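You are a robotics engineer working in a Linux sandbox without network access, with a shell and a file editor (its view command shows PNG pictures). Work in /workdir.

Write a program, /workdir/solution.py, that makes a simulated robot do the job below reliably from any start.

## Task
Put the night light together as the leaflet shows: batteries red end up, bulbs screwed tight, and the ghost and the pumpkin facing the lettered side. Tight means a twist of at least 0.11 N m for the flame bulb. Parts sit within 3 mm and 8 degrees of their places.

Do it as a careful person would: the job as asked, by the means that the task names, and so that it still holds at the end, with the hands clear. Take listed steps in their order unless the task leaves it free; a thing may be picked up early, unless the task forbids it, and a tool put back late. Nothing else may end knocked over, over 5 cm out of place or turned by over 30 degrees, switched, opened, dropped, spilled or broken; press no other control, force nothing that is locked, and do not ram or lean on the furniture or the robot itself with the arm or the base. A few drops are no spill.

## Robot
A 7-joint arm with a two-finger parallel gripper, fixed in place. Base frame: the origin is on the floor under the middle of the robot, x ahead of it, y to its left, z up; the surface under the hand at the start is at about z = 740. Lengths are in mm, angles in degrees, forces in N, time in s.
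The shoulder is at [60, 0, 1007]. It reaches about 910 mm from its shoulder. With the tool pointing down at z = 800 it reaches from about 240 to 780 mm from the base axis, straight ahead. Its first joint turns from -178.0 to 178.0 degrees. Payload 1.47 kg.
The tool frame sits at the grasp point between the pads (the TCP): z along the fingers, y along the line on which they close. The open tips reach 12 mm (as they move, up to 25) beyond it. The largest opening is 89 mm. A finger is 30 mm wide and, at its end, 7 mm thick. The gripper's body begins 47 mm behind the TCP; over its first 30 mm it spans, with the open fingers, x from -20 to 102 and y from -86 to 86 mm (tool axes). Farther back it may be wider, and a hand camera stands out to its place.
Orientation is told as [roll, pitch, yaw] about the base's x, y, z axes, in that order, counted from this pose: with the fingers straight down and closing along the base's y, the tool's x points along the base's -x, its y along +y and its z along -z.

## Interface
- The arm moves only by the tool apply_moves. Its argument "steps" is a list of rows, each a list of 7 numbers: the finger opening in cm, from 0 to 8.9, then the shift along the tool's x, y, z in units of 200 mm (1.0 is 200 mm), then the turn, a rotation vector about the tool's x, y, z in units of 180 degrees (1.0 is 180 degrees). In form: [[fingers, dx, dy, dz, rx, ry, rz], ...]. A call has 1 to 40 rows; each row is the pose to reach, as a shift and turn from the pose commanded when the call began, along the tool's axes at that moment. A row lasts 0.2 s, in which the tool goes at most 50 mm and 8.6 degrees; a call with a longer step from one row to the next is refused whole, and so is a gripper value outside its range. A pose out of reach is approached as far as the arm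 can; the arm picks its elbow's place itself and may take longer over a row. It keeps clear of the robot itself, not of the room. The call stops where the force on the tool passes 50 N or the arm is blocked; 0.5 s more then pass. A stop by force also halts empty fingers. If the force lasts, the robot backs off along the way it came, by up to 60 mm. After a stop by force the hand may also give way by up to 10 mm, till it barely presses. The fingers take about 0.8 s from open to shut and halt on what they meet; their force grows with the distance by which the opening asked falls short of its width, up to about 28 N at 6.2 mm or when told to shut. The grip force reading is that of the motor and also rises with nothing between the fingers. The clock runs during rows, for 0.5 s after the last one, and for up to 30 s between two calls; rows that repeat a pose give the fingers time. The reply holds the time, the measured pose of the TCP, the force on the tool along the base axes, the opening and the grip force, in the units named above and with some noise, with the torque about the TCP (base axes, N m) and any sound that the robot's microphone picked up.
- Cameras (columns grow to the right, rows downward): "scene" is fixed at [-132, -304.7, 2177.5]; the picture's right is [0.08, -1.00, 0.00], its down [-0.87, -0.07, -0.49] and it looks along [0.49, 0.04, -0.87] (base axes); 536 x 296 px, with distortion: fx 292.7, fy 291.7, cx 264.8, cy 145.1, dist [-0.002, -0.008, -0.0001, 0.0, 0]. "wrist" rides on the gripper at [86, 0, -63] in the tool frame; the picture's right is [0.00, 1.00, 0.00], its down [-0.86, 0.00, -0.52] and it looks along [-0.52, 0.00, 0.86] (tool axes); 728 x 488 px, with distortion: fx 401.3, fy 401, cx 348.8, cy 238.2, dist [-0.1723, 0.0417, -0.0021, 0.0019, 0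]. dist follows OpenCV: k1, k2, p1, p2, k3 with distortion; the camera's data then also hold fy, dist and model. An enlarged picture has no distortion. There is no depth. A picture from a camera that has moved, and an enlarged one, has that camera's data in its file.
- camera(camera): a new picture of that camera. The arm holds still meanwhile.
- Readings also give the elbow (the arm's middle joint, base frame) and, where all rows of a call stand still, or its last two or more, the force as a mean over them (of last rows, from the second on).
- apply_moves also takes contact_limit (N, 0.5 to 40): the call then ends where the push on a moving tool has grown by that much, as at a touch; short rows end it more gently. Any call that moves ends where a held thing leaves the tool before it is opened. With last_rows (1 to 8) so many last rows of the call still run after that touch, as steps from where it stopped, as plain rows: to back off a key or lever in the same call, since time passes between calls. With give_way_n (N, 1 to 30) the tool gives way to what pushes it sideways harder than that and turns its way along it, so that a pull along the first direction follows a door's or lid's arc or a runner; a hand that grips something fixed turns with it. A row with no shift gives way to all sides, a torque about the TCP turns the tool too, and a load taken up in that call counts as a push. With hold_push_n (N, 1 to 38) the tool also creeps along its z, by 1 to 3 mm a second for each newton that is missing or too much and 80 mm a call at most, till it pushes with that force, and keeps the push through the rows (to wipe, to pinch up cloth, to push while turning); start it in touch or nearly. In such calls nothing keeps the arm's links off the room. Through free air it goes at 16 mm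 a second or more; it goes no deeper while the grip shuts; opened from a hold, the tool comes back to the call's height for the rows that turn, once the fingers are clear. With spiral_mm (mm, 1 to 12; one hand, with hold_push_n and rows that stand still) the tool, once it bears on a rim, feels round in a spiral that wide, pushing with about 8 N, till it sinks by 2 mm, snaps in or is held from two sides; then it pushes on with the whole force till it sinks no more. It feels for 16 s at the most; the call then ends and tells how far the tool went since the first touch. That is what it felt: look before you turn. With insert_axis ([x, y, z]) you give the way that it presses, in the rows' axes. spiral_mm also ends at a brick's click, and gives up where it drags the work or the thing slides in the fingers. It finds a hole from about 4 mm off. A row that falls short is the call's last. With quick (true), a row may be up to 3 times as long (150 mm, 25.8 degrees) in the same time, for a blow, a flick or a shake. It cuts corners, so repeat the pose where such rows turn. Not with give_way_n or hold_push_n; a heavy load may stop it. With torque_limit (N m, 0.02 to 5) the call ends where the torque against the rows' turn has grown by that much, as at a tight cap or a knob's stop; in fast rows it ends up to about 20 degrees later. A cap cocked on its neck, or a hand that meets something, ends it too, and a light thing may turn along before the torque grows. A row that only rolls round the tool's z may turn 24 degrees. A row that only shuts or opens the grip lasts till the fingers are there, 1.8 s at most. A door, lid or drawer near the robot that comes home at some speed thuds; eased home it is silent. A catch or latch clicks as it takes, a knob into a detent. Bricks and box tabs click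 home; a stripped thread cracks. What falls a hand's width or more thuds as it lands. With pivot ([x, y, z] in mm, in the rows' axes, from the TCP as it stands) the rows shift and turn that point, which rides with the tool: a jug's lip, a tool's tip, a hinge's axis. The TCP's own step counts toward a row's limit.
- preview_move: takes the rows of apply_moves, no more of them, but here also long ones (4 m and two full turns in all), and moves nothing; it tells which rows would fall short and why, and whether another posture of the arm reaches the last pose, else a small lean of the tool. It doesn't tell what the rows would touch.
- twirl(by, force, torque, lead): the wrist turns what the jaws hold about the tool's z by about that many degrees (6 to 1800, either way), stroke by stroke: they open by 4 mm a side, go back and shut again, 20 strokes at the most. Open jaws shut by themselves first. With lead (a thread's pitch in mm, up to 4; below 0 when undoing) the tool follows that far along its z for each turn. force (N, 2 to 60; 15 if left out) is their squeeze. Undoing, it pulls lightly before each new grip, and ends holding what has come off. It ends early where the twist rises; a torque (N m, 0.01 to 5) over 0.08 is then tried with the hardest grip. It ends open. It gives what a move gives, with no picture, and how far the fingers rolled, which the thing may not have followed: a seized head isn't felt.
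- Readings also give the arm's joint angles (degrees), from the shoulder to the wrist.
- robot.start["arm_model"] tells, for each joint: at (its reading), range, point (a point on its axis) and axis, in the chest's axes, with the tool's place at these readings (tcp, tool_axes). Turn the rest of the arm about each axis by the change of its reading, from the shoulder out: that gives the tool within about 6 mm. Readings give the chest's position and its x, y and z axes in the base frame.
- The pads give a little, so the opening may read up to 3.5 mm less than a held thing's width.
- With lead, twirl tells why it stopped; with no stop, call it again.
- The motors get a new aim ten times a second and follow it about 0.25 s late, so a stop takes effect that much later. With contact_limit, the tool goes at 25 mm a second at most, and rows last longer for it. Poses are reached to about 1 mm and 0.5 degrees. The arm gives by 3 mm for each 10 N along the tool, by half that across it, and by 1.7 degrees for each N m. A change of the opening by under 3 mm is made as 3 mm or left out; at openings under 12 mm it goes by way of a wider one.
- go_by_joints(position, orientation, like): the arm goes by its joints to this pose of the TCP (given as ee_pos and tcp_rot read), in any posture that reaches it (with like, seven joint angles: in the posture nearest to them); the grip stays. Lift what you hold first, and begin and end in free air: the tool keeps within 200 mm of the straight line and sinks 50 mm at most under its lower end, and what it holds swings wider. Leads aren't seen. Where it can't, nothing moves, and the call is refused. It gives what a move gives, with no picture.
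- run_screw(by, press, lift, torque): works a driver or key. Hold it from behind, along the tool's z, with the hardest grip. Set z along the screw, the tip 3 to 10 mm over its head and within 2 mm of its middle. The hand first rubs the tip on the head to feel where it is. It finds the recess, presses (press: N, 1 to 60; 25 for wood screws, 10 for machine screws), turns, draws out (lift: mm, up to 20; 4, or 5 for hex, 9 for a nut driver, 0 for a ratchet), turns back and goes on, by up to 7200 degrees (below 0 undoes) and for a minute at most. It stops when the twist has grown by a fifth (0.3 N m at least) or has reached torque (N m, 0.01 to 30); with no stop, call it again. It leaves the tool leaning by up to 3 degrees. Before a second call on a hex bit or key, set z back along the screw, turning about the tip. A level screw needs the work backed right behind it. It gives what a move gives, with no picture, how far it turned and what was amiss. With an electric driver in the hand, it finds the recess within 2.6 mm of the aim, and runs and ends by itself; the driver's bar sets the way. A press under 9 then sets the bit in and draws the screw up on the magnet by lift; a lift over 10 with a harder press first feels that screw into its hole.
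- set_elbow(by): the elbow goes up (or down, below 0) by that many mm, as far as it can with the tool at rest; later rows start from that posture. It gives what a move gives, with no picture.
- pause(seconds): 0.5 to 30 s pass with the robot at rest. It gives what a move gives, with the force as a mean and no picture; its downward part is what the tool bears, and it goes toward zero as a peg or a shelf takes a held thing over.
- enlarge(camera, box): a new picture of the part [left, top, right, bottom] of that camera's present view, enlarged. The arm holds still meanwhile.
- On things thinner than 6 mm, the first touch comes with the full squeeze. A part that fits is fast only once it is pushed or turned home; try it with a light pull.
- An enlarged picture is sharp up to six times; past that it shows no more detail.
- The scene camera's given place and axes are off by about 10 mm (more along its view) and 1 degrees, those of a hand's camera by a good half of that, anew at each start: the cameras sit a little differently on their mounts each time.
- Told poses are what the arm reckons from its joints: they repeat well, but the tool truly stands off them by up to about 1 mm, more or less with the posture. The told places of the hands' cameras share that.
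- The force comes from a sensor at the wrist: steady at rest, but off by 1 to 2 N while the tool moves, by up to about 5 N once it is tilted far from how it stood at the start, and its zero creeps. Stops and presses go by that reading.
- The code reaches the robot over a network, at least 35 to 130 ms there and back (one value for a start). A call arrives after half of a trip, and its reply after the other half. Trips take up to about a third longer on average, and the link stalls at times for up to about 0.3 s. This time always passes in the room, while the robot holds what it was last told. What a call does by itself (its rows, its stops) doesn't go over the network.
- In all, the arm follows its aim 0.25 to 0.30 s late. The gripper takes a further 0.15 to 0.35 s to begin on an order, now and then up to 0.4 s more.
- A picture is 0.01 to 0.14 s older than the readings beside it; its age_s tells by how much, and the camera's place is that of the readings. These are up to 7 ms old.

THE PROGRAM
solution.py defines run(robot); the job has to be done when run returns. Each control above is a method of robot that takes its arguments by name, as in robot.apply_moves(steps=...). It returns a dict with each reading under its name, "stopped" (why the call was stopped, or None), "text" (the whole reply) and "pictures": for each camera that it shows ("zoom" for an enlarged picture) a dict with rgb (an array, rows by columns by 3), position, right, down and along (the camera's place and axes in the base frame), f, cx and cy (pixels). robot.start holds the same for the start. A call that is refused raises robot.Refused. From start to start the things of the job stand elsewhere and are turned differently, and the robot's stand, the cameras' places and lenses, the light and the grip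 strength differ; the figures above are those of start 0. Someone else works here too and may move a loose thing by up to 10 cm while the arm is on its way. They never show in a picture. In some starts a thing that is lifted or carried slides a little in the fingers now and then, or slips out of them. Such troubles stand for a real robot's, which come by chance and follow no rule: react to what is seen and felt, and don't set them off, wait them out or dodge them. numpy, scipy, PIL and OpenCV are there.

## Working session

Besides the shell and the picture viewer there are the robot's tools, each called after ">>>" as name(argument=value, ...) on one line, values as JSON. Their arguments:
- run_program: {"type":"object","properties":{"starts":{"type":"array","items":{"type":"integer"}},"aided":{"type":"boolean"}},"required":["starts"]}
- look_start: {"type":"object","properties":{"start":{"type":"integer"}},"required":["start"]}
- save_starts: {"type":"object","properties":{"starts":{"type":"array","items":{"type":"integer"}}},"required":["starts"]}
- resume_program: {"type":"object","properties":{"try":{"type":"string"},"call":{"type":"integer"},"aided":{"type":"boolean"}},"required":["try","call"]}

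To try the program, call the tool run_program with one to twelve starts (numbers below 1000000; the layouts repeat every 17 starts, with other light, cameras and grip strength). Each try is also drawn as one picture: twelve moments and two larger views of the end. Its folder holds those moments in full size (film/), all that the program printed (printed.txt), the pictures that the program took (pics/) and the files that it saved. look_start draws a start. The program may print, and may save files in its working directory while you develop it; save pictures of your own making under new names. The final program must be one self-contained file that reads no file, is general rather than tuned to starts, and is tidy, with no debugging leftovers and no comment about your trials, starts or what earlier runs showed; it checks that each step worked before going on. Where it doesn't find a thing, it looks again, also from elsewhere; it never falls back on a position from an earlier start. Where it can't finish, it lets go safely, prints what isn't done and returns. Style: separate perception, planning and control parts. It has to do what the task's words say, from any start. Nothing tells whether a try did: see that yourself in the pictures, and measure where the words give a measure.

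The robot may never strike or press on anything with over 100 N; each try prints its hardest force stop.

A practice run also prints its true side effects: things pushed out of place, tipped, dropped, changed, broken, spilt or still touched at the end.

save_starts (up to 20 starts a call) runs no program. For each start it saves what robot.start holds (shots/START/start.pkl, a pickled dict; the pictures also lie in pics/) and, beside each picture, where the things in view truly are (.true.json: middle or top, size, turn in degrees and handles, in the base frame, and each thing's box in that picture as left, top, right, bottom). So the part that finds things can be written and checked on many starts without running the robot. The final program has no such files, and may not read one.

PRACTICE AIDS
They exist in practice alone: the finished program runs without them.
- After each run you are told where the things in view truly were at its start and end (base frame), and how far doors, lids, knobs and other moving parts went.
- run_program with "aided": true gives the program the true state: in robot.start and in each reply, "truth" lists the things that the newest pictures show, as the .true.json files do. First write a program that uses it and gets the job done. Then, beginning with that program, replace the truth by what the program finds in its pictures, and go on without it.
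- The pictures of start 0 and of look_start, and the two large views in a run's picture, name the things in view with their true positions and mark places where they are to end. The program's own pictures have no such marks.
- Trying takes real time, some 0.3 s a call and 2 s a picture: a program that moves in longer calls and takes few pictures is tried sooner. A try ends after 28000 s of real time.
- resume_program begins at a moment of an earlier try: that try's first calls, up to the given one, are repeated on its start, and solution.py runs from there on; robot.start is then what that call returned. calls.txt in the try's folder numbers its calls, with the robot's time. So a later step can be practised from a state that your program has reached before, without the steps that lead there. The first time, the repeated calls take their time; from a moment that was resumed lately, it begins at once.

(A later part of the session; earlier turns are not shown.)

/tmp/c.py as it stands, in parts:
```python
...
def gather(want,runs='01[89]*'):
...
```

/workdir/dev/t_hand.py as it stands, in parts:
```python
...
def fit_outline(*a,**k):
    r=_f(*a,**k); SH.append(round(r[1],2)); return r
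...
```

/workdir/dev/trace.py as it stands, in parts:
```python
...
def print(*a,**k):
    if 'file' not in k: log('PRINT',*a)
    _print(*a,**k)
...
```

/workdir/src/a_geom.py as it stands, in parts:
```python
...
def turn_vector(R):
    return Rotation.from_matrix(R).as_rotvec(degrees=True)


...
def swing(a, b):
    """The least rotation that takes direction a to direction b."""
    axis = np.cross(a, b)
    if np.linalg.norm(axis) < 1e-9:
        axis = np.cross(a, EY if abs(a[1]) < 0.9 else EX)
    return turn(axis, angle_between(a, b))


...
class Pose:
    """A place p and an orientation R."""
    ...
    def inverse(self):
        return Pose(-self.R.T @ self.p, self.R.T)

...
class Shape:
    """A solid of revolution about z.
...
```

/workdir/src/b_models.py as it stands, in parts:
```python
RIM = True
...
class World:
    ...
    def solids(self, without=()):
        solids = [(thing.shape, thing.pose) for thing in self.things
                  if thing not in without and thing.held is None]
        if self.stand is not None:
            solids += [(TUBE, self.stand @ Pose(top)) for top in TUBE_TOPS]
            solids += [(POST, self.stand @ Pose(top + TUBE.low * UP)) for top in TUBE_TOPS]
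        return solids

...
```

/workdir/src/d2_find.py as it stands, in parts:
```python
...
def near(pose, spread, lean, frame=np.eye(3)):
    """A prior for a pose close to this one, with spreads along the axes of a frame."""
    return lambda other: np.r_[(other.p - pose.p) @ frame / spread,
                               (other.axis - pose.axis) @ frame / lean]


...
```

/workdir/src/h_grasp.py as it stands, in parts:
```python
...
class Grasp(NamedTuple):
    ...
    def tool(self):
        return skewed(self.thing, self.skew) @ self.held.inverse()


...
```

```bash
cd /workdir; cat src/m_scout.py src/n_job.py
```

```text
def surroundings(*clouds):
    """The corners of a box around these points, with a margin."""
    points = np.vstack(clouds)
    return grid_points(*np.transpose([points.min(axis=0) - 4, points.max(axis=0) + 4]))


class Scout:
    """Takes the camera about and keeps the world up to date."""

    def __init__(self, mover):
        self.mover, self.hand = mover, mover.hand
        self.planner, self.world = mover.planner, mover.world

    def _views_from(self, tools):
        views = []
        for tool in filter(None, tools):
            if self.world.load is None:
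                self.hand.asked_opening = 89.0
            try:
                self.mover.travel(tool)
            except Setback:
                continue
            views.append(self.hand.look())
        return views

    def overviews(self, targets, height=430.0):
        return self._views_from(self.planner.overview(target, self.hand.joints, height)
                                for target in targets)

    def _sweep(self, xs=(-390, -130, 130, 390), y=0, height=430.0):
        targets = self.world.mat(grid_points(xs, [y], [0]))
        backward = self.world.mat.local(self.hand.pose.p)[0] > 0
        return self.overviews(targets[::-1] if backward else targets, height)

    def _find_mat(self):
        """Looks along what is seen of the mat, or else round about, till all of it is seen."""
        first, views = self.hand.present_view(), []
        mat = find_mat([first])[0]
        alongs, azimuths = [0, 0, -250, 250], [0, 50, -50, 100, -100]
        while azimuths:
            target = (mat(alongs.pop(0) * EX) if mat is not None and alongs
                      else 500 * level(azimuths.pop(0)) + MAT_Z * UP)
            if not views:
                self.mover.untwist(self.planner.overview(target, self.hand.joints, 520.0)
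                                   or self.hand.pose)
            views += self.overviews([target], 520.0)
            mat, whole = find_mat([first] + views)
            if whole:
                break
        if mat is None:
            raise Setback("the mat isn't found")
        self.world.mat = mat
        return views

    def _find_fixtures(self, views):
        self.world.mat = find_mat(views)[0] or self.world.mat
        self.world.leaflet = find_leaflet(views, self.world) or self.world.leaflet

    def _calibrated_views(self):
        """Pictures of the whole mat and of the stand, with the camera calibrated on them."""
        world, calibration, views = self.world, self.hand.calibration, self._find_mat()
        for height in (430.0, 480.0, 380.0):
            views += self._sweep(height=height)
            calibration.balance, calibration.mount_error = white_balance(views), Pose()
            self._find_fixtures(views)
            world.stand = spot_stand(views, world)
            if world.stand is not None:
                near_views = self._views_from(self.planner.calibration_views(self.hand.joints))
                if calibrate(views + near_views, world) > 0.6 and len(near_views) > 2:
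                    self._find_fixtures(views)
                    return views + near_views
            views = []
        raise Setback("the stand isn't found")

    def survey(self):
        """Finds the mat, the leaflet, the stand and the parts."""
        world, views = self.world, self._calibrated_views()
        world.stand = lettered_way(views, world.stand)
        find_parts(views, world)
        for thing in world.things:
            if thing.kind in FACES:
                read_face(views, world, thing)
                thing.face_known = False
        self.search()

    def recover_stand(self):
        """Finds the stand again after it was moved, looking past the fingers and their load."""
        world = self.world
        for aside in ((0, -140, 0), (-230, -50, 0), (230, -50, 0), (0, 0, 0)):
            views = self.overviews([world.stand.p + world.mat.R @ aside], 450.0)
            pose = find_stand(views, world) if views else None
            if pose is not None:
                return world.move_stand(pose)
        world.stand_lost = True
        raise Setback("the stand isn't found")

    def _update(self, views, border):
        world = self.world
        stand = find_stand(views, world)
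        if stand is not None:
            world.move_stand(stand)
        for thing in vanished(views, world):
            world.lose(thing)
        find_parts(views, world, border)

    def search(self):
        """Looks ever wider, and from ever other places, while parts are missing."""
        world = self.world

        def about_losses():
            spots = [[*(spot + side * world.mat.R[:, 0])[:2], MAT_Z]
                     for spot in world.losses[-2:] for side in (-70, 70)]
            return self.overviews(np.array(spots), 380.0)

        looks = ((about_losses, 160), (self._sweep, 160),
                 (lambda: self._sweep((-480, -260, 0, 260, 480), 190, 380.0), 280),
                 (lambda: self._sweep((-560, -320, -100, 100, 320, 560), -60, 330.0), 280))
        for look, border in looks:
            views = [] if world.complete else look()
            if views:
                self._update(views, border)
        world.losses.clear()
        if not world.complete:
            world.doubts.clear()

    def close_view(self, target, cloud, azimuth):
        """An enlarged picture of these points, taken toward about this azimuth; or None."""
        tool = (self.planner.close_view(target, self.hand.joints, azimuth)
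                or self.planner.close_view(target, self.hand.joints))
        if tool is None:
            return None
        self.mover.travel(tool)
        return self.hand.look_at(surroundings(cloud))

    def find_face(self, thing):
        """Looks at a shade from the sides where its face may be, till it is seen."""
        views = []
        for _ in range(4):
            wider = thing.middle + 1.5 * (thing.cloud - thing.middle)
            view = self.close_view(thing.middle, wider, heading(thing.pose.R[:, 1]))
            if view is None:
                return
            self.confirm(view, thing)
            views.append(view)
            if read_face(views, self.world, thing):
                return

    def find_on_stand(self, thing, sides):
        """Looks for a part on its tube, and for its face. Returns whether the part is there.

        The sides count from the lettered one; None is the place where the camera is now.
        """
        world, present = self.world, False
        for side in sides:
            top = world.tube_top(thing.tube)
            cloud = np.vstack([thing.cloud, top(TUBE.cloud)])
            view = (self.hand.look_at(surroundings(cloud)) if side is None
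                    else self.close_view(thing.middle, cloud, heading(top.R[:, 1]) + side))
            if view is None:
                continue
            seen, share = find_candle([view], world, thing.tube)
            if share < 0.4:
                if side is not None:
                    self.recover_stand()
                continue
            world.move_stand(world.stand.shifted(seen.p - top.p))
            if find_on_tube(view, world, thing, seen):
                present = True
                if thing.kind not in FACES or read_face([view], world, thing):
                    return True
        thing.face_known = thing.kind not in FACES
        return present

    def confirm(self, view, thing):
        """Updates the pose of a loose thing from a near view, or goes to find it."""
        if not relocate(view, self.world, thing):
            self.give_up(thing, "wasn't where it had been seen")

    def give_up(self, thing, reason):
        """Drops what is known of a loose thing, and searches for it anew."""
        self.world.doubt(thing)
        self.search()
        raise Setback(f"the {thing.kind} {reason}")


# =============================================================================
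# The job
# =============================================================================

# The leaflet's order; the outer candles go first, as they are lower than the middle one.
STEPS = [*product(("collar", "battery", "bulb"), (0, 2, 1)),
         ("ghost", 0), ("corn", 2), ("pumpkin", 1)]
TUBE_NAMES = ("left", "middle", "right")
MOST_TRIES = 10
SEAT_TOLERANCE, FACE_TOLERANCE = 2.8, 4.5


class Assembler:
    """Puts the parts on their tubes, and checks each before it goes on."""

    def __init__(self, robot):
        self.hand, self.world = Hand(robot), World()
        self.planner = Planner(self.hand.model, self.world, self.hand.told_mount)
        self.mover = Mover(self.hand, self.planner)
        self.scout = Scout(self.mover)

    def undone(self):
        return [(kind, tube) for kind, tube in STEPS
                if not any(thing.checked for thing in self.world.on_tube(tube, kind))]

    def assemble(self):
        """Does the steps in their order. A tube on which one fails gets no further parts."""
        barred = set()
        for kind, tube in self.undone():
            if tube not in barred and not self.complete(kind, tube):
                barred.add(tube)

    def review(self):
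        """Checks the shades once more, now that all work about them is over."""
        for kind, tube in STEPS[-3:]:
            for shade in self.world.on_tube(tube, kind):
                shade.checked = False
                self.complete(kind, tube)

    def complete(self, kind, tube):
        for _ in range(MOST_TRIES):
            try:
                self.attempt(kind, tube)
                return True
            except Setback as setback:
                print(f"{kind}, {TUBE_NAMES[tube]} tube: {setback}")
        return False

    def attempt(self, kind, tube):
        """Takes this step on from wherever it stands."""
        world = self.world
        if world.load is not None:
            self.park(world.load)
        if world.stand_lost:
            self.scout.search()
        if world.missing(kind) and not world.on_tube(tube, kind):
            self.look_on_tube(kind, tube)
        fresh = not world.on_tube(tube, kind)
        if fresh:
            self.fit(self.fetch(kind, tube), tube)
        thing = world.on_tube(tube, kind)[0]
        if not thing.tight:
            self.screw(thing)
        self.inspect(thing, from_here=fresh)
        thing.checked = True

    def look_on_tube(self, kind, tube):
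        """A part that is missing may have slipped onto its tube."""
        thing = Thing(kind, self.world.tube_top(tube).shifted(KINDS[kind].heights[2] * UP))
        thing.tube = tube
        self.world.things.append(thing)
        try:
            present = self.scout.find_on_stand(thing, sides=(0,))
        finally:
            self.world.things.remove(thing)
        if present:
            self.world.things.append(thing)

    def fetch(self, kind, tube):
        """Returns a part of this kind, held so that it can go on the tube."""
        for _ in range(5):
            if self.world.losses or not self.world.loose(kind):
                self.scout.search()
            if not self.world.loose(kind):
                raise Setback("the part isn't found")
            for thing in self.world.loose(kind):
                if not thing.face_known:
                    self.scout.find_face(thing)
            grasp = self.planner.next_grasp(kind, tube)
            if grasp is None:
                self.scout.give_up(self.world.loose(kind)[0], "is out of the hand's reach")
            try:
                taken = self.take(grasp)
            except Setback:
                grasp.thing.failures.append(grasp.tool.R)
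                raise
            if taken and grasp.fitting:
                return grasp.thing
            if taken:
                self.park(grasp.thing)
        raise Setback("no good grasp was found")

    def take(self, grasp):
        """Looks at a thing from above and lifts it. Returns False if it calls for a new plan."""
        thing, planned, world = grasp.thing, grasp.tool, self.world
        self.hand.asked_opening = grasp.opening
        self.mover.travel(planned.shifted(HOVER * approach(planned)))
        view = self.hand.look()
        self.scout.confirm(view, thing)
        gone = vanished([view], world)
        for other in gone:
            world.lose(other)
        if gone or not grasp.tool.close_to(planned, 7, 10):
            return False
        rise = 110 if world.perched(thing) else 50
        self.mover.grip(grasp)
        self.mover.shift(rise * UP, step=15)
        return True

    def check_grip(self, view, thing):
        if not find_in_hand(view, self.world, thing):
            raise Setback(f"the {thing.kind} doesn't sit well in the fingers")
        if thing.kind in FACES:
            read_face([view], self.world, thing)

    def park(self, thing):
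        """Puts the held thing down on a free place of the mat."""
        hand, goal = self.hand, self.planner.parking(thing, thing.held, self.hand.opening)[0]
        goal = goal or self.planner.any_place(thing)
        self.mover.travel(goal.shifted(50 * UP) @ thing.held.inverse())
        find_in_hand(hand.look(), self.world, thing)
        tool = goal @ thing.held.inverse()
        self.mover.go(tool.shifted(50 * UP))
        if not self.mover.go(tool.shifted(8 * UP), step=4, contact_limit=3):
            self.mover.go(tool.shifted(-12 * UP), step=1, contact_limit=2.5)
        self.mover.release()
        thing.parked = True

    def placed(self, thing, top, height):
        """The pose of a part on a tube's axis, turned no more than it must be."""
        R = top.R @ turn(UP, thing.spin) if thing.kind in FACES else thing.pose.upright().R
        return Pose(top.p + height * UP, R)

    def bring(self, thing, tube):
        """Carries the held part to over its tube, and finds both there."""
        world, height, just_found = self.world, KINDS[thing.kind].heights[0] + 35, False
        for _ in range(4):
            goal = self.planner.fitting(thing, thing.held, self.hand.opening, tube,
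                                        self.hand.joints)[0]
            if goal is None:
                break
            thing.spin = heading(world.stand.R.T @ goal.R @ EX)
            self.mover.travel(Pose(world.tube_top(tube).p + height * UP, goal.R)
                              @ thing.held.inverse())
            view = self.hand.look()
            self.check_grip(view, thing)
            if not (follow_stand(view, world) or just_found):
                self.scout.recover_stand()
                just_found = True
            elif thing.pose.close_to(self.placed(thing, world.tube_top(tube), height), 7, 8):
                return
        raise Setback(f"the {thing.kind} can't go on its tube in this grasp")

    def fit(self, thing, tube):
        """Puts the held part on its tube and lets go."""
        world, (entering, _, let_go, seated) = self.world, KINDS[thing.kind].heights
        for farther in (0, 0, 1.5, -1.5, 3, -3):  # along the view, where the picture tells least
            self.bring(thing, tube)
            top, gap = world.tube_top(tube), 25 if thing.kind == "collar" else 10
            self.mover.go(self.placed(thing, top, entering + gap) @ thing.held.inverse())
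            view = self.hand.look_at(surroundings(thing.cloud, top(TUBE.cloud * [1, 1, 0.6])))
            self.check_grip(view, thing)
            top, share = find_candle([view], world, tube)
            aside = farther * level(heading(top.p - view.eye))
            if share > 0.4 and self.lower(thing, top.shifted(aside)):
                self.mover.release()
                thing.tube, thing.pose = tube, self.placed(thing, top, seated if thing.tight else let_go)
                return
        raise Setback(f"the {thing.kind} doesn't go on")

    def lower(self, thing, top):
        """Feels the held part down onto a tube. If it doesn't engage, lifts it off again."""
        entering, engaged, _, _ = KINDS[thing.kind].heights
        tool = self.placed(thing, top, 0) @ thing.held.inverse()
        self.mover.go(tool.shifted((entering + 6) * UP))
        self.mover.go(tool.shifted((entering + 4) * UP))
        release, before = self.planner.release_height(thing, top), np.inf
        stopped = self.mover.go(tool.shifted(release * UP), step=1.5, contact_limit=4)
        while stopped and release + 2 < thing.pose.p[2] - top.p[2] < before - 0.7:
            before = thing.pose.p[2] - top.p[2]
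            stopped = self.mover.shift((release - before) * UP, step=1.0, contact_limit=4)
        height = thing.pose.p[2] - top.p[2]
        if height > engaged:
            self.mover.shift((entering + 15 - height) * UP, step=8)
        return height <= engaged

    def screw(self, bulb):
        """Takes a bulb that sits on its tube from above, and turns it tight."""
        hand, tool = self.hand, self.planner.screwing(bulb, self.hand.joints)
        if tool is None:
            raise Setback("the hand has no way to the bulb")
        hand.asked_opening, foot = 46.0, bulb.pose.p
        self.mover.travel(tool.shifted(50 * UP))
        self.locate(bulb, from_here=True)
        if bulb.tilt > 6 or self.misfit(bulb)[2] > 9:
            self.take_back(bulb, "isn't on its thread")
        if not hand.pose.close_to(tool, 60, 3):
            self.mover.travel(tool.shifted(50 * UP))
        tool = tool.shifted(bulb.pose.p - foot)
        self.mover.go(tool.shifted(45 * UP))
        self.mover.go(tool, step=3, contact_limit=4)
        if hand.pose.close_to(tool, 3, 3):
            self.mover.go(tool)
            bulb.tight = any(hand.twirl(1440, TIGHTENING_TORQUE) for _ in range(3))
            hand.set_fingers(46.0)
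        self.mover.shift(55 * UP, step=15)
        if not bulb.tight:
            raise Setback("the bulb didn't get tight")

    def misfit(self, thing):
        """How far a part is from its seat, in the stand's axes."""
        return self.world.tube_top(thing.tube).local(thing.pose.p) - KINDS[thing.kind].heights[3] * UP

    def locate(self, thing, from_here):
        """Finds a part on its tube; if need be from several sides."""
        if not self.scout.find_on_stand(thing, [None] * from_here + [0, 40, -40]):
            self.world.lose(thing)
            raise Setback(f"the {thing.kind} isn't on its tube")

    def take_back(self, thing, fault):
        """Counts a part as loose again, to be fitted anew."""
        thing.tube, thing.tight = None, thing.kind != "bulb"
        raise Setback(f"the {thing.kind} {fault}")

    def fault(self, thing):
        """What is wrong with how a part sits on its tube, or None."""
        askew = wrap(heading(thing.pose.R[:, 1]) - heading(self.world.stand.R[:, 1]))
        if np.linalg.norm(self.misfit(thing)) > SEAT_TOLERANCE or thing.tilt > 6:
            return "isn't seated"
        if not thing.face_known:
            return "doesn't show its face"
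        if thing.kind in FACES and abs(askew) > FACE_TOLERANCE:
            return f"is turned by {askew:.0f} degrees"
        return None

    def inspect(self, thing, from_here):
        """Checks that a part sits in its place, the right way round. A fault gets a second look."""
        self.locate(thing, from_here)
        if from_here and self.fault(thing):
            self.locate(thing, from_here=False)
        if self.fault(thing) and thing.kind == "bulb":
            thing.tight = False
            raise Setback("the bulb isn't screwed home")
        if self.fault(thing):
            self.take_back(thing, self.fault(thing))
        seat = self.world.tube_top(thing.tube)(KINDS[thing.kind].heights[3] * UP)
        thing.pose = Pose(seat, thing.pose.upright().R)

    def withdraw(self):
        """Puts down whatever the hand still holds, and takes the hand clear."""
        for _ in range(3):
            try:
                if self.world.load is not None:
                    self.park(self.world.load)
                self.mover.travel(self.planner.aloft(self.hand.pose)[0])
                return
            except (Setback, self.hand.robot.Refused) as trouble:
                print(f"withdrawing: {trouble}")


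def run(robot):
    assembler = Assembler(robot)
    try:
        assembler.scout.survey()
        assembler.assemble()
        assembler.review()
    except Exception as trouble:  # whatever it is, the hand lets go safely first
        print(f"Giving up: {trouble!r}")
    assembler.withdraw()
    undone = [f"{kind} on the {TUBE_NAMES[tube]} tube" for kind, tube in assembler.undone()]
    print("Not done: " + ", ".join(undone) if undone else "The night light is put together.")
```

```bash
cd /workdir; cat src/d2_find.py
```

```text
class Skin:
    """Points on a painted surface, each of which stands for the same area."""

    def __init__(self, points, normals, paints, spacing):
        self.points, self.normals = np.array(points), np.array(normals)
        self.layers = np.array([LAYERS.index(paint) for paint in paints])
        self.cell = spacing ** 2


def part_skin(shape):
    spacing = np.clip(shape.radius / 3, 3.5, 7.5)
    return Skin(*shape.surface(spacing), spacing)


def stand_skin():
    plate = plate_points(12.0)
    plate = plate[np.linalg.norm(plate[:, None, :2] - TUBE_TOPS[:, :2], axis=2).min(axis=1) > 18]
    tube, normals, paints = TUBE.surface(12.0)
    return Skin(np.vstack([plate] + [tube + top for top in TUBE_TOPS]),
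                np.vstack([np.tile(UP, (len(plate), 1))] + [normals] * 3),
                ["dark"] * len(plate) + list(paints) * 3, 12.0)


def leaflet_skin():
    """The lower border of the sheet, and the desk before it."""
    xs = np.arange(-200.0, 201, 10)
    sheet = np.vstack([xs[:, None] * EX + up * unit(LEAFLET_TOP) for up in (4, 14, 24, 34)]
                      + [x * EX + np.arange(44, 150, 10)[:, None] * unit(LEAFLET_TOP)
                         for x in (-206, -196, 196, 206)])
    desk = grid_points(xs, [-4, -14], [0])
    normals = [unit(np.cross(EX, LEAFLET_TOP))] * len(sheet) + [UP] * len(desk)
    return Skin(np.vstack([sheet, desk]), normals, ["print"] * len(sheet) + ["wood"] * len(desk), 10)


SKINS = {kind: part_skin(shape) for kind, shape in SHAPES.items()}


class Match(NamedTuple):
    pose: Pose
    score: float  # the area in the right paint less that in a wrong one, over all views
    area: float

    @property
    def share(self):
        return self.score / max(self.area, 1.0)


class Evidence:
    """The paints in some views, leaving out the pixels that known things cover."""

    def __init__(self, views, clouds=()):
        self.views = list(views)
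        self.free = [~view.finger_mask for view in self.views]
        self.cover(clouds)

    def cover(self, clouds):
        self.free = [free & ~view.silhouette(clouds, 1.0)
                     for view, free in zip(self.views, self.free)]

    def best(self, skin, about, places, frames):
        """The best match of a skin, with its point 'about' at any place in any orientation."""
        score, area = np.zeros((2, len(frames), len(places)))
        points, middle = skin.points - about, places.mean(axis=0)
        reach = np.linalg.norm(points, axis=1).max() + np.ptp(places, axis=0).max()
        for view, free in zip(self.views, self.free):
            depth = view.camera.local(middle)[2]
            if depth < 1 or not view.framed(view.project(middle), -reach * view.f[0] / depth):
                continue
            cell = skin.cell * np.sum((view.eye - middle) ** 2) / np.sum((view.eye - places) ** 2, 1)
            for i, R in enumerate(frames):
                offsets = points @ R.T
                facing = np.sum(skin.normals @ R.T * unit(view.eye - middle - offsets), axis=1)
                front = facing > 0.1
                pixels = view.project(places[:, None] + offsets[front])
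                u, v = np.moveaxis(np.clip(pixels + 0.5, 0, view.size - 1).astype(int), -1, 0)
                weight = cell[:, None] * facing[front] * (free[v, u] & view.framed(pixels))
                right = view.paints[skin.layers[front], v, u]
                wrong = (1 - right) * (1 - 0.7 * view.paints[-1, v, u])
                score[i] += np.sum(weight * (right - wrong), axis=1)
                area[i] += weight.sum(axis=1)
        i, j = np.unravel_index(score.argmax(), score.shape)
        return Match(Pose(places[j] - frames[i] @ about, frames[i]), score[i, j], area[i, j])

    def match(self, skin, pose):
        return self.best(skin, np.zeros(3), pose.p[None], pose.R[None])

    def search(self, skin, pose, about, reach, swivel, steps, plane=np.eye(3)):
        """The best match, shifted along the plane's x and y and turned about its z."""
        for step, angle in steps:
            span = np.arange(-round(reach / step), round(reach / step) + 1) * step
            count = round(swivel / angle)
            turns = [turn(plane[:, 2], k * angle) for k in range(-count, count + (swivel < 180))]
            found = self.best(skin, about, pose(about) + grid_points(span, span, [0]) @ plane.T,
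                              np.array(turns) @ pose.R)
            pose, reach, swivel = found.pose, step, min(swivel, angle)
        return found

    def on_desk(self, thing):
        """The share of mat and wood in a band about a thing's silhouette."""
        bands = [free & view.silhouette([thing.cloud], 9.0) & ~view.silhouette([thing.cloud], 3.0)
                 for view, free in zip(self.views, self.free)]
        desk = sum(np.sum(1 - view.paint("print")[band]) for view, band in zip(self.views, bands))
        return desk / max(np.sum(bands), 1)

    def spots(self, paint, world, z, radius, least, border=0):
        """Places on and about the mat where the views agree on a patch of this paint."""
        half = MAT_HALF + border
        xs, ys = (np.arange(-h, h, PLAN_CELL) for h in half)
        points = world.mat(grid_points(xs, ys, [z - MAT_Z])).reshape(len(xs), len(ys), 3)
        seen, marked = np.zeros((2, len(xs), len(ys)), np.float32)
        for view, free in zip(self.views, self.free):
            pixels = view.project(points)
            visible = view.framed(pixels) * sample(np.float32(free), pixels)
            seen += visible
            marked += visible * sample(view.paint(paint), pixels)
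        if paint == "wood":
            marked *= world.near_mat(points, -15)
        seen, marked = (cv2.GaussianBlur(m, (0, 0), radius / PLAN_CELL) for m in (seen, marked))
        votes = marked / (seen + 0.2)
        window = np.ones((2 * round(1.5 * radius / PLAN_CELL) + 5,) * 2)
        peaks = (votes >= cv2.dilate(votes, window)) & (votes > least)
        return points[peaks][np.argsort(-votes[peaks])][:10]


def fixtures(world):
    """Convex clouds for the stand's posts and tubes, and for the leaflet."""
    clouds = [pose(shape.cloud) for shape, pose in world.solids(without=world.things)]
    if world.leaflet is not None:
        clouds.append(world.leaflet(leaflet_points(20.0, margin=3.0)))
    return clouds


def clouds_of(things):
    return [thing.cloud for thing in things if thing.held is None]


def find_leaflet(views, world):
    skin, evidence = leaflet_skin(), Evidence(views)
    start = Pose([*world.mat([0, MAT_HALF[1] + 60, 0])[:2], DESK_Z], world.mat.R)
    found = max((evidence.search(skin, start.shifted(u * start.R[:, 0]), np.zeros(3), 70, 15,
                                 ((14, 5), (4, 1.5), (1.5, 0.5))) for u in (-130, 0, 130)),
                key=lambda match: match.score)
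    return found.pose if found.share > 0.4 else None


def stand_body(world):
    """The tubes and what sits on them, in the stand's frame."""
    return STAND_BODY + [(thing.shape, world.stand.inverse() @ thing.pose)
                         for thing in world.things if thing.tube is not None]


STAND_STEPS = ((15, 10), (5, 3), (2, 1))


def spot_stand(views, world):
    """The rough pose of the stand, by its paints alone, or None."""
    skin, evidence = stand_skin(), Evidence(views)
    spots = evidence.spots("dark", world, MAT_Z + STAND_THICKNESS, 35.0, 0.3, 130)
    found = [evidence.search(skin, Pose([*spot[:2], MAT_Z]), np.zeros(3), 75, 90, STAND_STEPS)
             for spot in spots if world.near_mat(spot, 0)]
    best = max(found, key=lambda match: match.score, default=None)
    return best.pose if best and best.share > 0.1 else None


def lettered_way(views, stand):
    """This pose of the stand or its half turn, whichever has the bats on its -y side."""
    wings = (BATS[:, None] + grid_points(np.arange(-12, 13, 3), [-3, 0, 3], [0])).reshape(-1, 3)
    plain, evidence = Skin(wings, [UP] * len(wings), ["dark"] * len(wings), 3.0), Evidence(views)
    return min(stand, stand @ Pose(R=turn(UP, 180)), key=lambda p: evidence.match(plain, p).share)


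def find_stand(views, world):
    """The pose of the stand, which may have been pushed from its known place, or None."""
    skin, load = stand_skin(), [world.load] if world.load else []
    evidence = Evidence(views, [thing.cloud for thing in load])
    found = evidence.search(skin, world.stand, np.zeros(3), 120, 50, STAND_STEPS)
    pose, share = fit_outline(views, stand_body(world), found.pose, standing(MAT_Z, 1.0),
                              [(thing.shape, thing.pose) for thing in load], (6.0, 3.0, 1.5))
    return pose if share > 0.45 else None


def standing(z, spread):
    return lambda pose: np.r_[pose.axis[:2] / 0.001, (pose.p[2] - z) / spread]


def resting(world, shape, pose):
    """A prior for a shape that lies about so, perhaps across the edge of the mat."""
    tilt = angle_between(pose.axis, UP)
    under = world.support(pose(shape.cloud))
    under = np.r_[under, [world.support(pose(shape.cloud), slack).mean() for slack in (-3, 3)]]
    uneven, upright = np.ptp(under) > 0.1, tilt < 25 or tilt > 165
    axis = np.sign(pose.axis[2]) * UP if upright else pose.axis
    z = under.mean() + shape.rest_height(angle_between(axis, UP))
    lean = 0.15 if uneven else 0.01 if upright else 0.1

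    def prior(other):
        leaning = (other.axis - axis)[:2] if upright else (other.axis - axis)[2:]
        return np.r_[leaning / lean, (other(shape.middle)[2] - z) / (3.0 if uneven else 0.7 if upright else 1.2)]
    return prior


def rest_pose(world, shape, spot, tilt, yaw=0.0):
    R = turn(UP, yaw) @ turn(EY, tilt)
    middle = np.array([*spot[:2], world.support(spot) + shape.rest_height(tilt)])
    return Pose(middle - R @ shape.middle, R)


def hollowness(view, pose):
    """How much darker than its rim the hole in a shade's foot looks, where it would show."""
    if pose.axis @ unit(pose.p - view.eye) < 0.15 or not view.sees(pose.p[None])[0]:
        return 0.0
    hole, rim = (np.median(sample(np.float32(view.rgb[..., 0]), view.project(pose([r * CIRCLE]))))
                 for r in (7, 14))
    return min(0.9 - hole / (rim + 1), 0.3)


def fit_loose(evidence, world, thing, thorough=True):
    """The pose of a thing on the desk, and the share of its outline that found an edge.

    If its present pose doesn't fit well, every way in which it may lie is tried.
    """
    skin, shape, views = SKINS[thing.kind], thing.shape, evidence.views

    def fitted(start):
        return fit_outline(views, thing.body, start, resting(world, shape, start),
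                           world.solids(without=[thing]))

    def merit(fit):
        hollow = np.mean([hollowness(view, fit[0]) for view in views]) if thing.kind in SHADES else 0
        return fit[1] + evidence.match(skin, fit[0]).share + hollow + 0.05 * (fit is fits[0])

    fits = [fitted(thing.pose)]
    if thorough and (fits[0][1] < 0.75 or (thing.kind == "pumpkin" and thing.tilt > 25)):
        lies = [evidence.search(skin, rest_pose(world, shape, thing.middle, tilt, yaw), shape.middle,
                                20, 15 * (tilt % 180 > 0), ((4, 15), (1.5, 5)))
                for tilt in KINDS[thing.kind].rests for yaw in range(0, 360 if tilt % 180 else 1, 30)]
        best = max(lie.score for lie in lies)
        fits += [fitted(lie.pose) for lie in lies if lie.score > best - 0.3 * abs(best)]
    pose, share = max(fits, key=merit)
    return Pose(pose.p, swing(thing.pose.axis, pose.axis) @ thing.pose.R), share


def find_parts(views, world, border=130):
    """Adds to the world those of the missing things that these views show."""
    evidence = Evidence(views, fixtures(world) + clouds_of(world.things + world.decoys))
    guesses = []
    for name, kind in KINDS.items():
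        if not world.missing(name):
            continue
        shape, slim = SHAPES[name], name == "battery"
        heights = (DESK_Z + 10, MAT_Z + 20) if slim else (MAT_Z + 0.4 * shape.height,)
        for z in heights:
            for spot in evidence.spots(kind.paint, world, z, 0.6 * shape.radius,
                                       0.06 if slim else 0.12, border):
                for tilt in kind.rests:
                    found = evidence.search(SKINS[name], rest_pose(world, shape, spot, tilt),
                                            shape.middle, 24, 180 * (tilt % 180 > 0),
                                            ((6, 30), (2, 10)))
                    usual = tilt == 0 or (name in ("bulb", "battery") and tilt < 180)
                    guesses.append((found.score * (1.0 if usual else 0.9), name, found))
    for _, name, found in sorted(guesses, key=lambda guess: -guess[0]):
        thing = Thing(name, found.pose)
        if not world.missing(name) or not shows(evidence.match(SKINS[name], found.pose), thing):
            continue
        thing.pose, share = fit_loose(evidence, world, thing, name == "pumpkin")
        inside = min(shape.distance(pose.local(thing.cloud)).min()
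                     for shape, pose in world.solids())
        if (share > (0.42 if name == "battery" else 0.55) and inside > -5
                and evidence.on_desk(thing) > 0.65
                and shows(evidence.match(SKINS[name], thing.pose), thing)):
            world.things.append(thing)
            evidence.cover(clouds_of([thing]))


def full_area(thing):
    """About the area of a thing in one view."""
    return len(SKINS[thing.kind].points) * SKINS[thing.kind].cell / 4


def shows(match, thing):
    return match.share > 0.25 and match.area > 0.35 * full_area(thing)


def vanished(views, world):
    """The loose things that these views should show and don't."""
    gone = []
    for thing in world.loose():
        others = [other for other in world.things if other is not thing]
        match = Evidence(views, fixtures(world) + clouds_of(others)).match(SKINS[thing.kind],
                                                                           thing.pose)
        if thing.kind != "cup" and match.area > 0.5 * full_area(thing) and match.share < -0.1:
            gone.append(thing)
    return gone


def near(pose, spread, lean, frame=np.eye(3)):
    """A prior for a pose close to this one, with spreads along the axes of a frame."""
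    return lambda other: np.r_[(other.p - pose.p) @ frame / spread,
                               (other.axis - pose.axis) @ frame / lean]


def relocate(view, world, thing):
    """Updates the pose of a loose thing from a near view. Returns whether it is there."""
    others = [other for other in world.things if other is not thing]
    evidence, skin = Evidence([view], fixtures(world) + clouds_of(others)), SKINS[thing.kind]
    if world.perched(thing):
        pose, share = fit_outline([view], thing.body, thing.pose, near(thing.pose, 2.0, 0.1),
                                  world.solids(without=[thing]))
    else:
        pose, share = fit_loose(evidence, world, thing)
    if thing.kind == "battery":
        flipped = pose.turned(turn(pose.R[:, 1], 180), pose(thing.shape.middle))
        pose = max(pose, flipped, key=lambda way: evidence.match(skin, way).score)
    match = evidence.match(skin, pose)
    if share < 0.4 or (match.area > 0.2 * full_area(thing) and share + match.share < 0.6):
        return False
    if np.linalg.norm(pose.p - thing.pose.p) > 5:
        thing.face_known = thing.kind not in FACES
    thing.pose = pose
    return True


def find_in_hand(view, world, thing):
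    """Updates how a thing sits between the fingers. Returns whether it is there.

    The outline of a shade tells little of its tilt, which therefore takes more to change.
    """
    tool, start, others = view.tool, view.tool @ thing.held, world.solids()
    evidence, skin = Evidence([view]), SKINS[thing.kind]
    freedom, margin = (0.04, 0.28) if thing.kind in SHADES else (1.0, 0.15)

    def fitted(pose, freedom=1.0):
        prior = near(pose, (3, 1, 3), freedom * np.array([0.1, 0.03, 0.1]), tool.R)
        return fit_outline([view], thing.body, pose, prior, others, spans=(3.0, 1.5, 0.8))

    pose, share = fitted(start, freedom)
    if share < 0.8:
        starts = [start.turned(turn(tool.R[:, 1], angle), tool.p) for angle in (0, -12, 12)]
        starts.append(evidence.search(skin, start, thing.shape.middle, 15, 32, ((3, 8), (1, 3)),
                                      tool.R[:, [2, 0, 1]]).pose)
        rival = max(map(fitted, starts), key=lambda fit: fit[1])
        if rival[1] > share + margin:
            pose, share = rival
    if share < 0.3 or share + evidence.match(skin, pose).share < 0.7:
        return False
    thing.pose, thing.held = pose, tool.inverse() @ pose
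    return True


def follow_stand(view, world):
    """Updates the pose of the stand from a near view. Returns whether it is there."""
    load = [(world.load.shape, world.load.pose)] if world.load else []
    loose = [(thing.shape, thing.pose) for thing in world.loose()]
    pose, share = fit_outline([view], stand_body(world), world.stand,
                              near(world.stand, (3, 3, 0.3), 0.001), load + loose)
    if share > 0.55:
        world.move_stand(pose)
    return share > 0.55


def find_candle(views, world, tube):
    """The top of this tube, fitted together with what sits on it."""
    top, parts = world.tube_top(tube), world.on_tube(tube)
    body = [(TUBE, Pose())] + [(thing.shape, top.inverse() @ thing.pose) for thing in parts
                               if thing.checked]
    others = [(shape, pose) for shape, pose in world.solids(without=parts)
              if np.linalg.norm(pose.p - top.p) > 1]
    others += [(thing.shape, thing.pose) for thing in world.things
               if thing.held is not None or (thing in parts and not thing.checked)]
    return fit_outline(views, body, top, near(top, (1.5, 1.5, 1.0), 0.001), others, (2.0, 1.5, 0.8))


def painted_area(view, paint, cloud):
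    """The area in square mm that this paint covers within the silhouette of a cloud."""
    pixel = np.linalg.norm(cloud.mean(axis=0) - view.eye) / view.f[0]
    return np.sum(view.paint(paint)[view.silhouette([cloud], 0.0)] > 0.8) * pixel ** 2


def find_on_tube(view, world, thing, top):
    """Updates the pose of a thing that was put on this tube's top. Returns whether it is there."""
    entering, _, let_go, seated = KINDS[thing.kind].heights
    if thing.kind == "battery":
        mouth = top(8.5 * np.vstack([CIRCLE, CIRCLE + 0.7 * UP]))
        if painted_area(view, "blue", mouth) < 8:  # seated, it shows nothing but its red end
            thing.pose = top.shifted(seated * UP)
            return painted_area(view, "red", mouth) > 4
    expected, others = seated if thing.tight else let_go, world.solids(without=[thing])
    best, best_share = None, 0.5
    for height in np.r_[expected, np.arange(seated + 3, entering + 6, 5)]:
        start = Pose(top.p + height * UP, thing.pose.upright().R)
        pose, share = fit_outline([view], thing.body, start, near(start, (0.8, 0.8, 4), 0.05),
                                  others, spans=(3.0, 1.5, 0.8))
        if share > best_share:
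            best, best_share = pose, share + 0.1 * (height == expected)
        if best_share > 0.85:
            break
    if best is not None:
        thing.pose = best
    return best is not None


FACE_ANGLES, FACE_HEIGHTS = np.arange(360.0), np.arange(4.0, 45.0)
FACE_BAND = (FACE_HEIGHTS >= 13) & (FACE_HEIGHTS < 38)


def face_marks(kind):
    """Where the face is dark, by height and by angle from its middle."""
    return np.array([[any(cv2.pointPolygonTest(np.float32(mark), (abs(wrap(angle)), height), False)
                          >= 0 for mark in FACES[kind]) for angle in FACE_ANGLES]
                     for height in FACE_HEIGHTS[FACE_BAND]], float)


FACE_MARKS = {kind: face_marks(kind) for kind in FACES}


def face_scores(views, world, thing):
    """For each turn of a shade about its axis: the marks that are seen less those that lack."""
    out = np.array([level(angle - 90) for angle in FACE_ANGLES])
    radii = thing.shape.side_radius(FACE_HEIGHTS)
    points = thing.pose(radii[:, None, None] * out + FACE_HEIGHTS[:, None, None] * UP)
    normals = unit(out - np.gradient(radii)[:, None, None] * UP) @ thing.pose.R.T
    seen, dark = np.zeros((2,) + points.shape[:2])
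    others = world.solids(without=[thing])
    for view in views:
        weight = np.clip(np.sum(normals * unit(view.eye - points), axis=2) * 5 - 1, 0, 1)
        weight[weight > 0] *= view.sees(points[weight > 0], others, margin=2.0)
        if weight[FACE_BAND].sum() > 50:
            red = sample(np.float32(view.rgb[..., 0]), view.project(points)) * (weight > 0)
            usual = np.percentile(red[FACE_BAND][weight[FACE_BAND] > 0], 65)
            unmarked = np.minimum(cv2.dilate(red, np.ones((21, 5))), usual) + 1
            seen += weight
            dark += weight * np.clip(3 - 5 * red / unmarked, 0, 1)
    dark, seen = (dark / np.maximum(seen, 1))[FACE_BAND], np.minimum(seen, 1)[FACE_BAND]
    marks = FACE_MARKS[thing.kind]
    hits, shown = (np.array([np.sum(np.roll(marks, k, axis=1) * image) for k in range(360)])
                   / marks.sum() for image in (dark, seen))
    return 2 * hits - shown


def read_face(views, world, thing):
    """Turns a shade's pose to where its face fits these views best, or is least ruled out.

    Returns whether the face was seen well.
    """
    score = face_scores(views, world, thing)
    spin = int(score.argmax())
    rival = score[np.abs(wrap(FACE_ANGLES - spin)) > 15].max()
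    well_seen = bool(score[spin] > max(0.16, rival + 0.11))
    if well_seen or not thing.face_known or score[0] < -0.3:
        if score[spin] < 0.05:
            spin = int(gaussian_filter1d(score, 25, mode="wrap").argmax())
        thing.pose, thing.face_known = thing.pose @ Pose(R=turn(UP, spin)), well_seen
        if thing.held is not None:
            thing.held = thing.held @ Pose(R=turn(UP, spin))
    return well_seen
```

```bash
cd /workdir; export OMP_NUM_THREADS=1 OPENBLAS_NUM_THREADS=1; cat dev/replay.py; cat > /tmp/d.py <<'E'
__name__='x'
exec(open('/tmp/c.py').read())
import copy
data=[(v,W,h,r) for v,W,h,r in gather('collar')][:30]
print(len(data))
def mk(ti=17.4,to=17.4,ri=11.74,zo=16.6,ro=15.5,bi=0):
    return Shape((11.74, bi, "gold", RIM), (22, 0, "gold"), (26.95, 3.7, "gold"),
                    (26.95, 4.1, "gold"), (22, 1.5, "gold"), (16.45, 1.5, "gold"),
                    (16.45, zo, "gold"), (ro, to, "gold"), (ri, ti, "gold", RIM))
for kw in [{},dict(ti=17.05),dict(ti=17.05,to=17.1),dict(ti=16.8),dict(ti=17.05,bi=.3),dict(ti=17.0,to=17.0,zo=16.4)]:
    sh=mk(**kw); X=[]
    for v,W,h,r in data:
        st=v.tool@h; p,s=fit_outline([v],[(sh,Pose())],st,near(st,(3,1,3),np.array([.1,.03,.1]),v.tool.R),W.solids(),spans=(3.,1.5,.8))
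        q=v.tool.inverse()@p; X.append([s,*(q.p-h.p),*turn_vector(swing(h.axis,q.axis))[:2]])
    print(kw,np.mean(X,0),np.std(X,0))
E
time python3 /tmp/d.py
```

```text
exec(open('/workdir/dev/tools.py').read())
def unpl(x):
    if isinstance(x,tuple) and x and isinstance(x[0],str) and x[0]=='P': return Pose(x[1],x[2])
    if isinstance(x,tuple) and x and isinstance(x[0],str) and x[0]=='T':
        t=Thing(x[1]['kind'],None); t.__dict__.update({k:unpl(v) for k,v in x[1].items()}); return t
    if isinstance(x,list): return [unpl(v) for v in x]
    return x
_C={}
def snaps(run):
    if run not in _C: _C[run]=pickle.load(open(glob.glob(f'/workdir/runs/{run}/snap.pkl')[0],'rb'))
    return _C[run]
def world_of(s):
    W=World(); W.__dict__.update({k:unpl(v) for k,v in s['world'].items()}); return W
def snap(run,n,final=False):
    S=snaps(run)['snaps']; s=[x for x in S if x['n']==n][0]; c=S[-1] if final else s
    f=sorted((f for f in glob.glob(f'/workdir/runs/{run}/pics/*.png') if 'scene' not in f),key=lambda f:int(os.path.basename(f).split('_')[0]))[1+[x['n'] for x in S].index(n)]
    C=Calibration(); C.mount_error=unpl(c['mount']); C.balance=c['balance']
    return View(dict(s['pic'],rgb=cv2.imread(f)[...,::-1]),unpl(s['tool']),s['opening'],C),world_of(s)
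def planner(run,W):
    st=snaps(run)['start']; m=ArmModel(st); v=snap(run,snaps(run)['snaps'][0]['n'])[0]
    return Planner(m,W,v.tool.inverse()@v.told)
def label(im,t): cv2.putText(im,str(t),(5,25),0,.8,(255,255,0),2); return im
30
{} [ 0.97 -1.15  0.12  0.89 -0.04 -1.06] [0.02 0.71 0.88 0.6  0.18 0.31]
{'ti': 17.05} [ 0.97 -0.73  0.11  0.48 -0.03 -0.41] [0.02 0.7  0.88 0.58 0.19 0.3 ]
{'ti': 17.05, 'to': 17.1} [ 0.97 -0.72  0.11  0.45 -0.03 -0.43] [0.02 0.7  0.88 0.58 0.19 0.3 ]
{'ti': 16.8} [ 0.97 -0.39  0.09  0.17  0.01  0.1 ] [0.03 0.69 0.85 0.57 0.25 0.26]
{'ti': 17.05, 'bi': 0.3} [ 0.98 -0.55  0.11  0.39 -0.03 -0.09] [0.02 0.7  0.88 0.59 0.18 0.32]
{'ti': 17.0, 'to': 17.0, 'zo': 16.4} [ 0.98 -0.56  0.11  0.2  -0.04 -0.46] [0.02 0.7  0.89 0.6  0.18 0.3 ]
real	0m11.895s
user	0m10.983s
sys	0m0.906s
```

```bash
cd /workdir; export OMP_NUM_THREADS=1 OPENBLAS_NUM_THREADS=1; python3 - <<'E'
s=open('/tmp/d.py').read()
s=s.replace("[:30]","").replace("for kw in [{},dict(ti=17.05),dict(ti=17.05,to=17.1),dict(ti=16.8),dict(ti=17.05,bi=.3),dict(ti=17.0,to=17.0,zo=16.4)]:","for kw in [{},dict(ti=16.9,bi=.2,to=17.1),dict(ti=16.9,bi=.2,to=17.0,zo=16.3),dict(ti=16.85,bi=.1,to=16.85,zo=16.2),dict(ti=17,bi=.3,to=17,zo=16.2),dict(ti=17,bi=.3,to=17,zo=16.0)]:")
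open('/tmp/d.py','w').write(s)
E
time python3 /tmp/d.py
```

```text
59
{} [ 0.97 -1.25  0.05  0.96 -0.03 -1.08] [0.02 0.71 0.84 0.59 0.2  0.27]
{'ti': 16.9, 'bi': 0.2, 'to': 17.1} [ 0.98 -0.53  0.05  0.3  -0.03  0.  ] [0.02 0.7  0.84 0.58 0.23 0.26]
{'ti': 16.9, 'bi': 0.2, 'to': 17.0, 'zo': 16.3} [ 0.98 -0.39  0.05  0.   -0.04 -0.17] [0.02 0.7  0.85 0.59 0.21 0.25]
{'ti': 16.85, 'bi': 0.1, 'to': 16.85, 'zo': 16.2} [ 0.98 -0.34  0.05 -0.12 -0.04 -0.24] [0.02 0.69 0.85 0.59 0.21 0.25]
{'ti': 17, 'bi': 0.3, 'to': 17, 'zo': 16.2} [ 0.98 -0.48  0.05  0.06 -0.04 -0.39] [0.02 0.7  0.85 0.59 0.19 0.26]
{'ti': 17, 'bi': 0.3, 'to': 17, 'zo': 16.0} [ 0.98 -0.44  0.05  0.01 -0.04 -0.38] [0.02 0.7  0.83 0.59 0.21 0.26]
real	0m23.911s
user	0m22.107s
sys	0m1.787s
```

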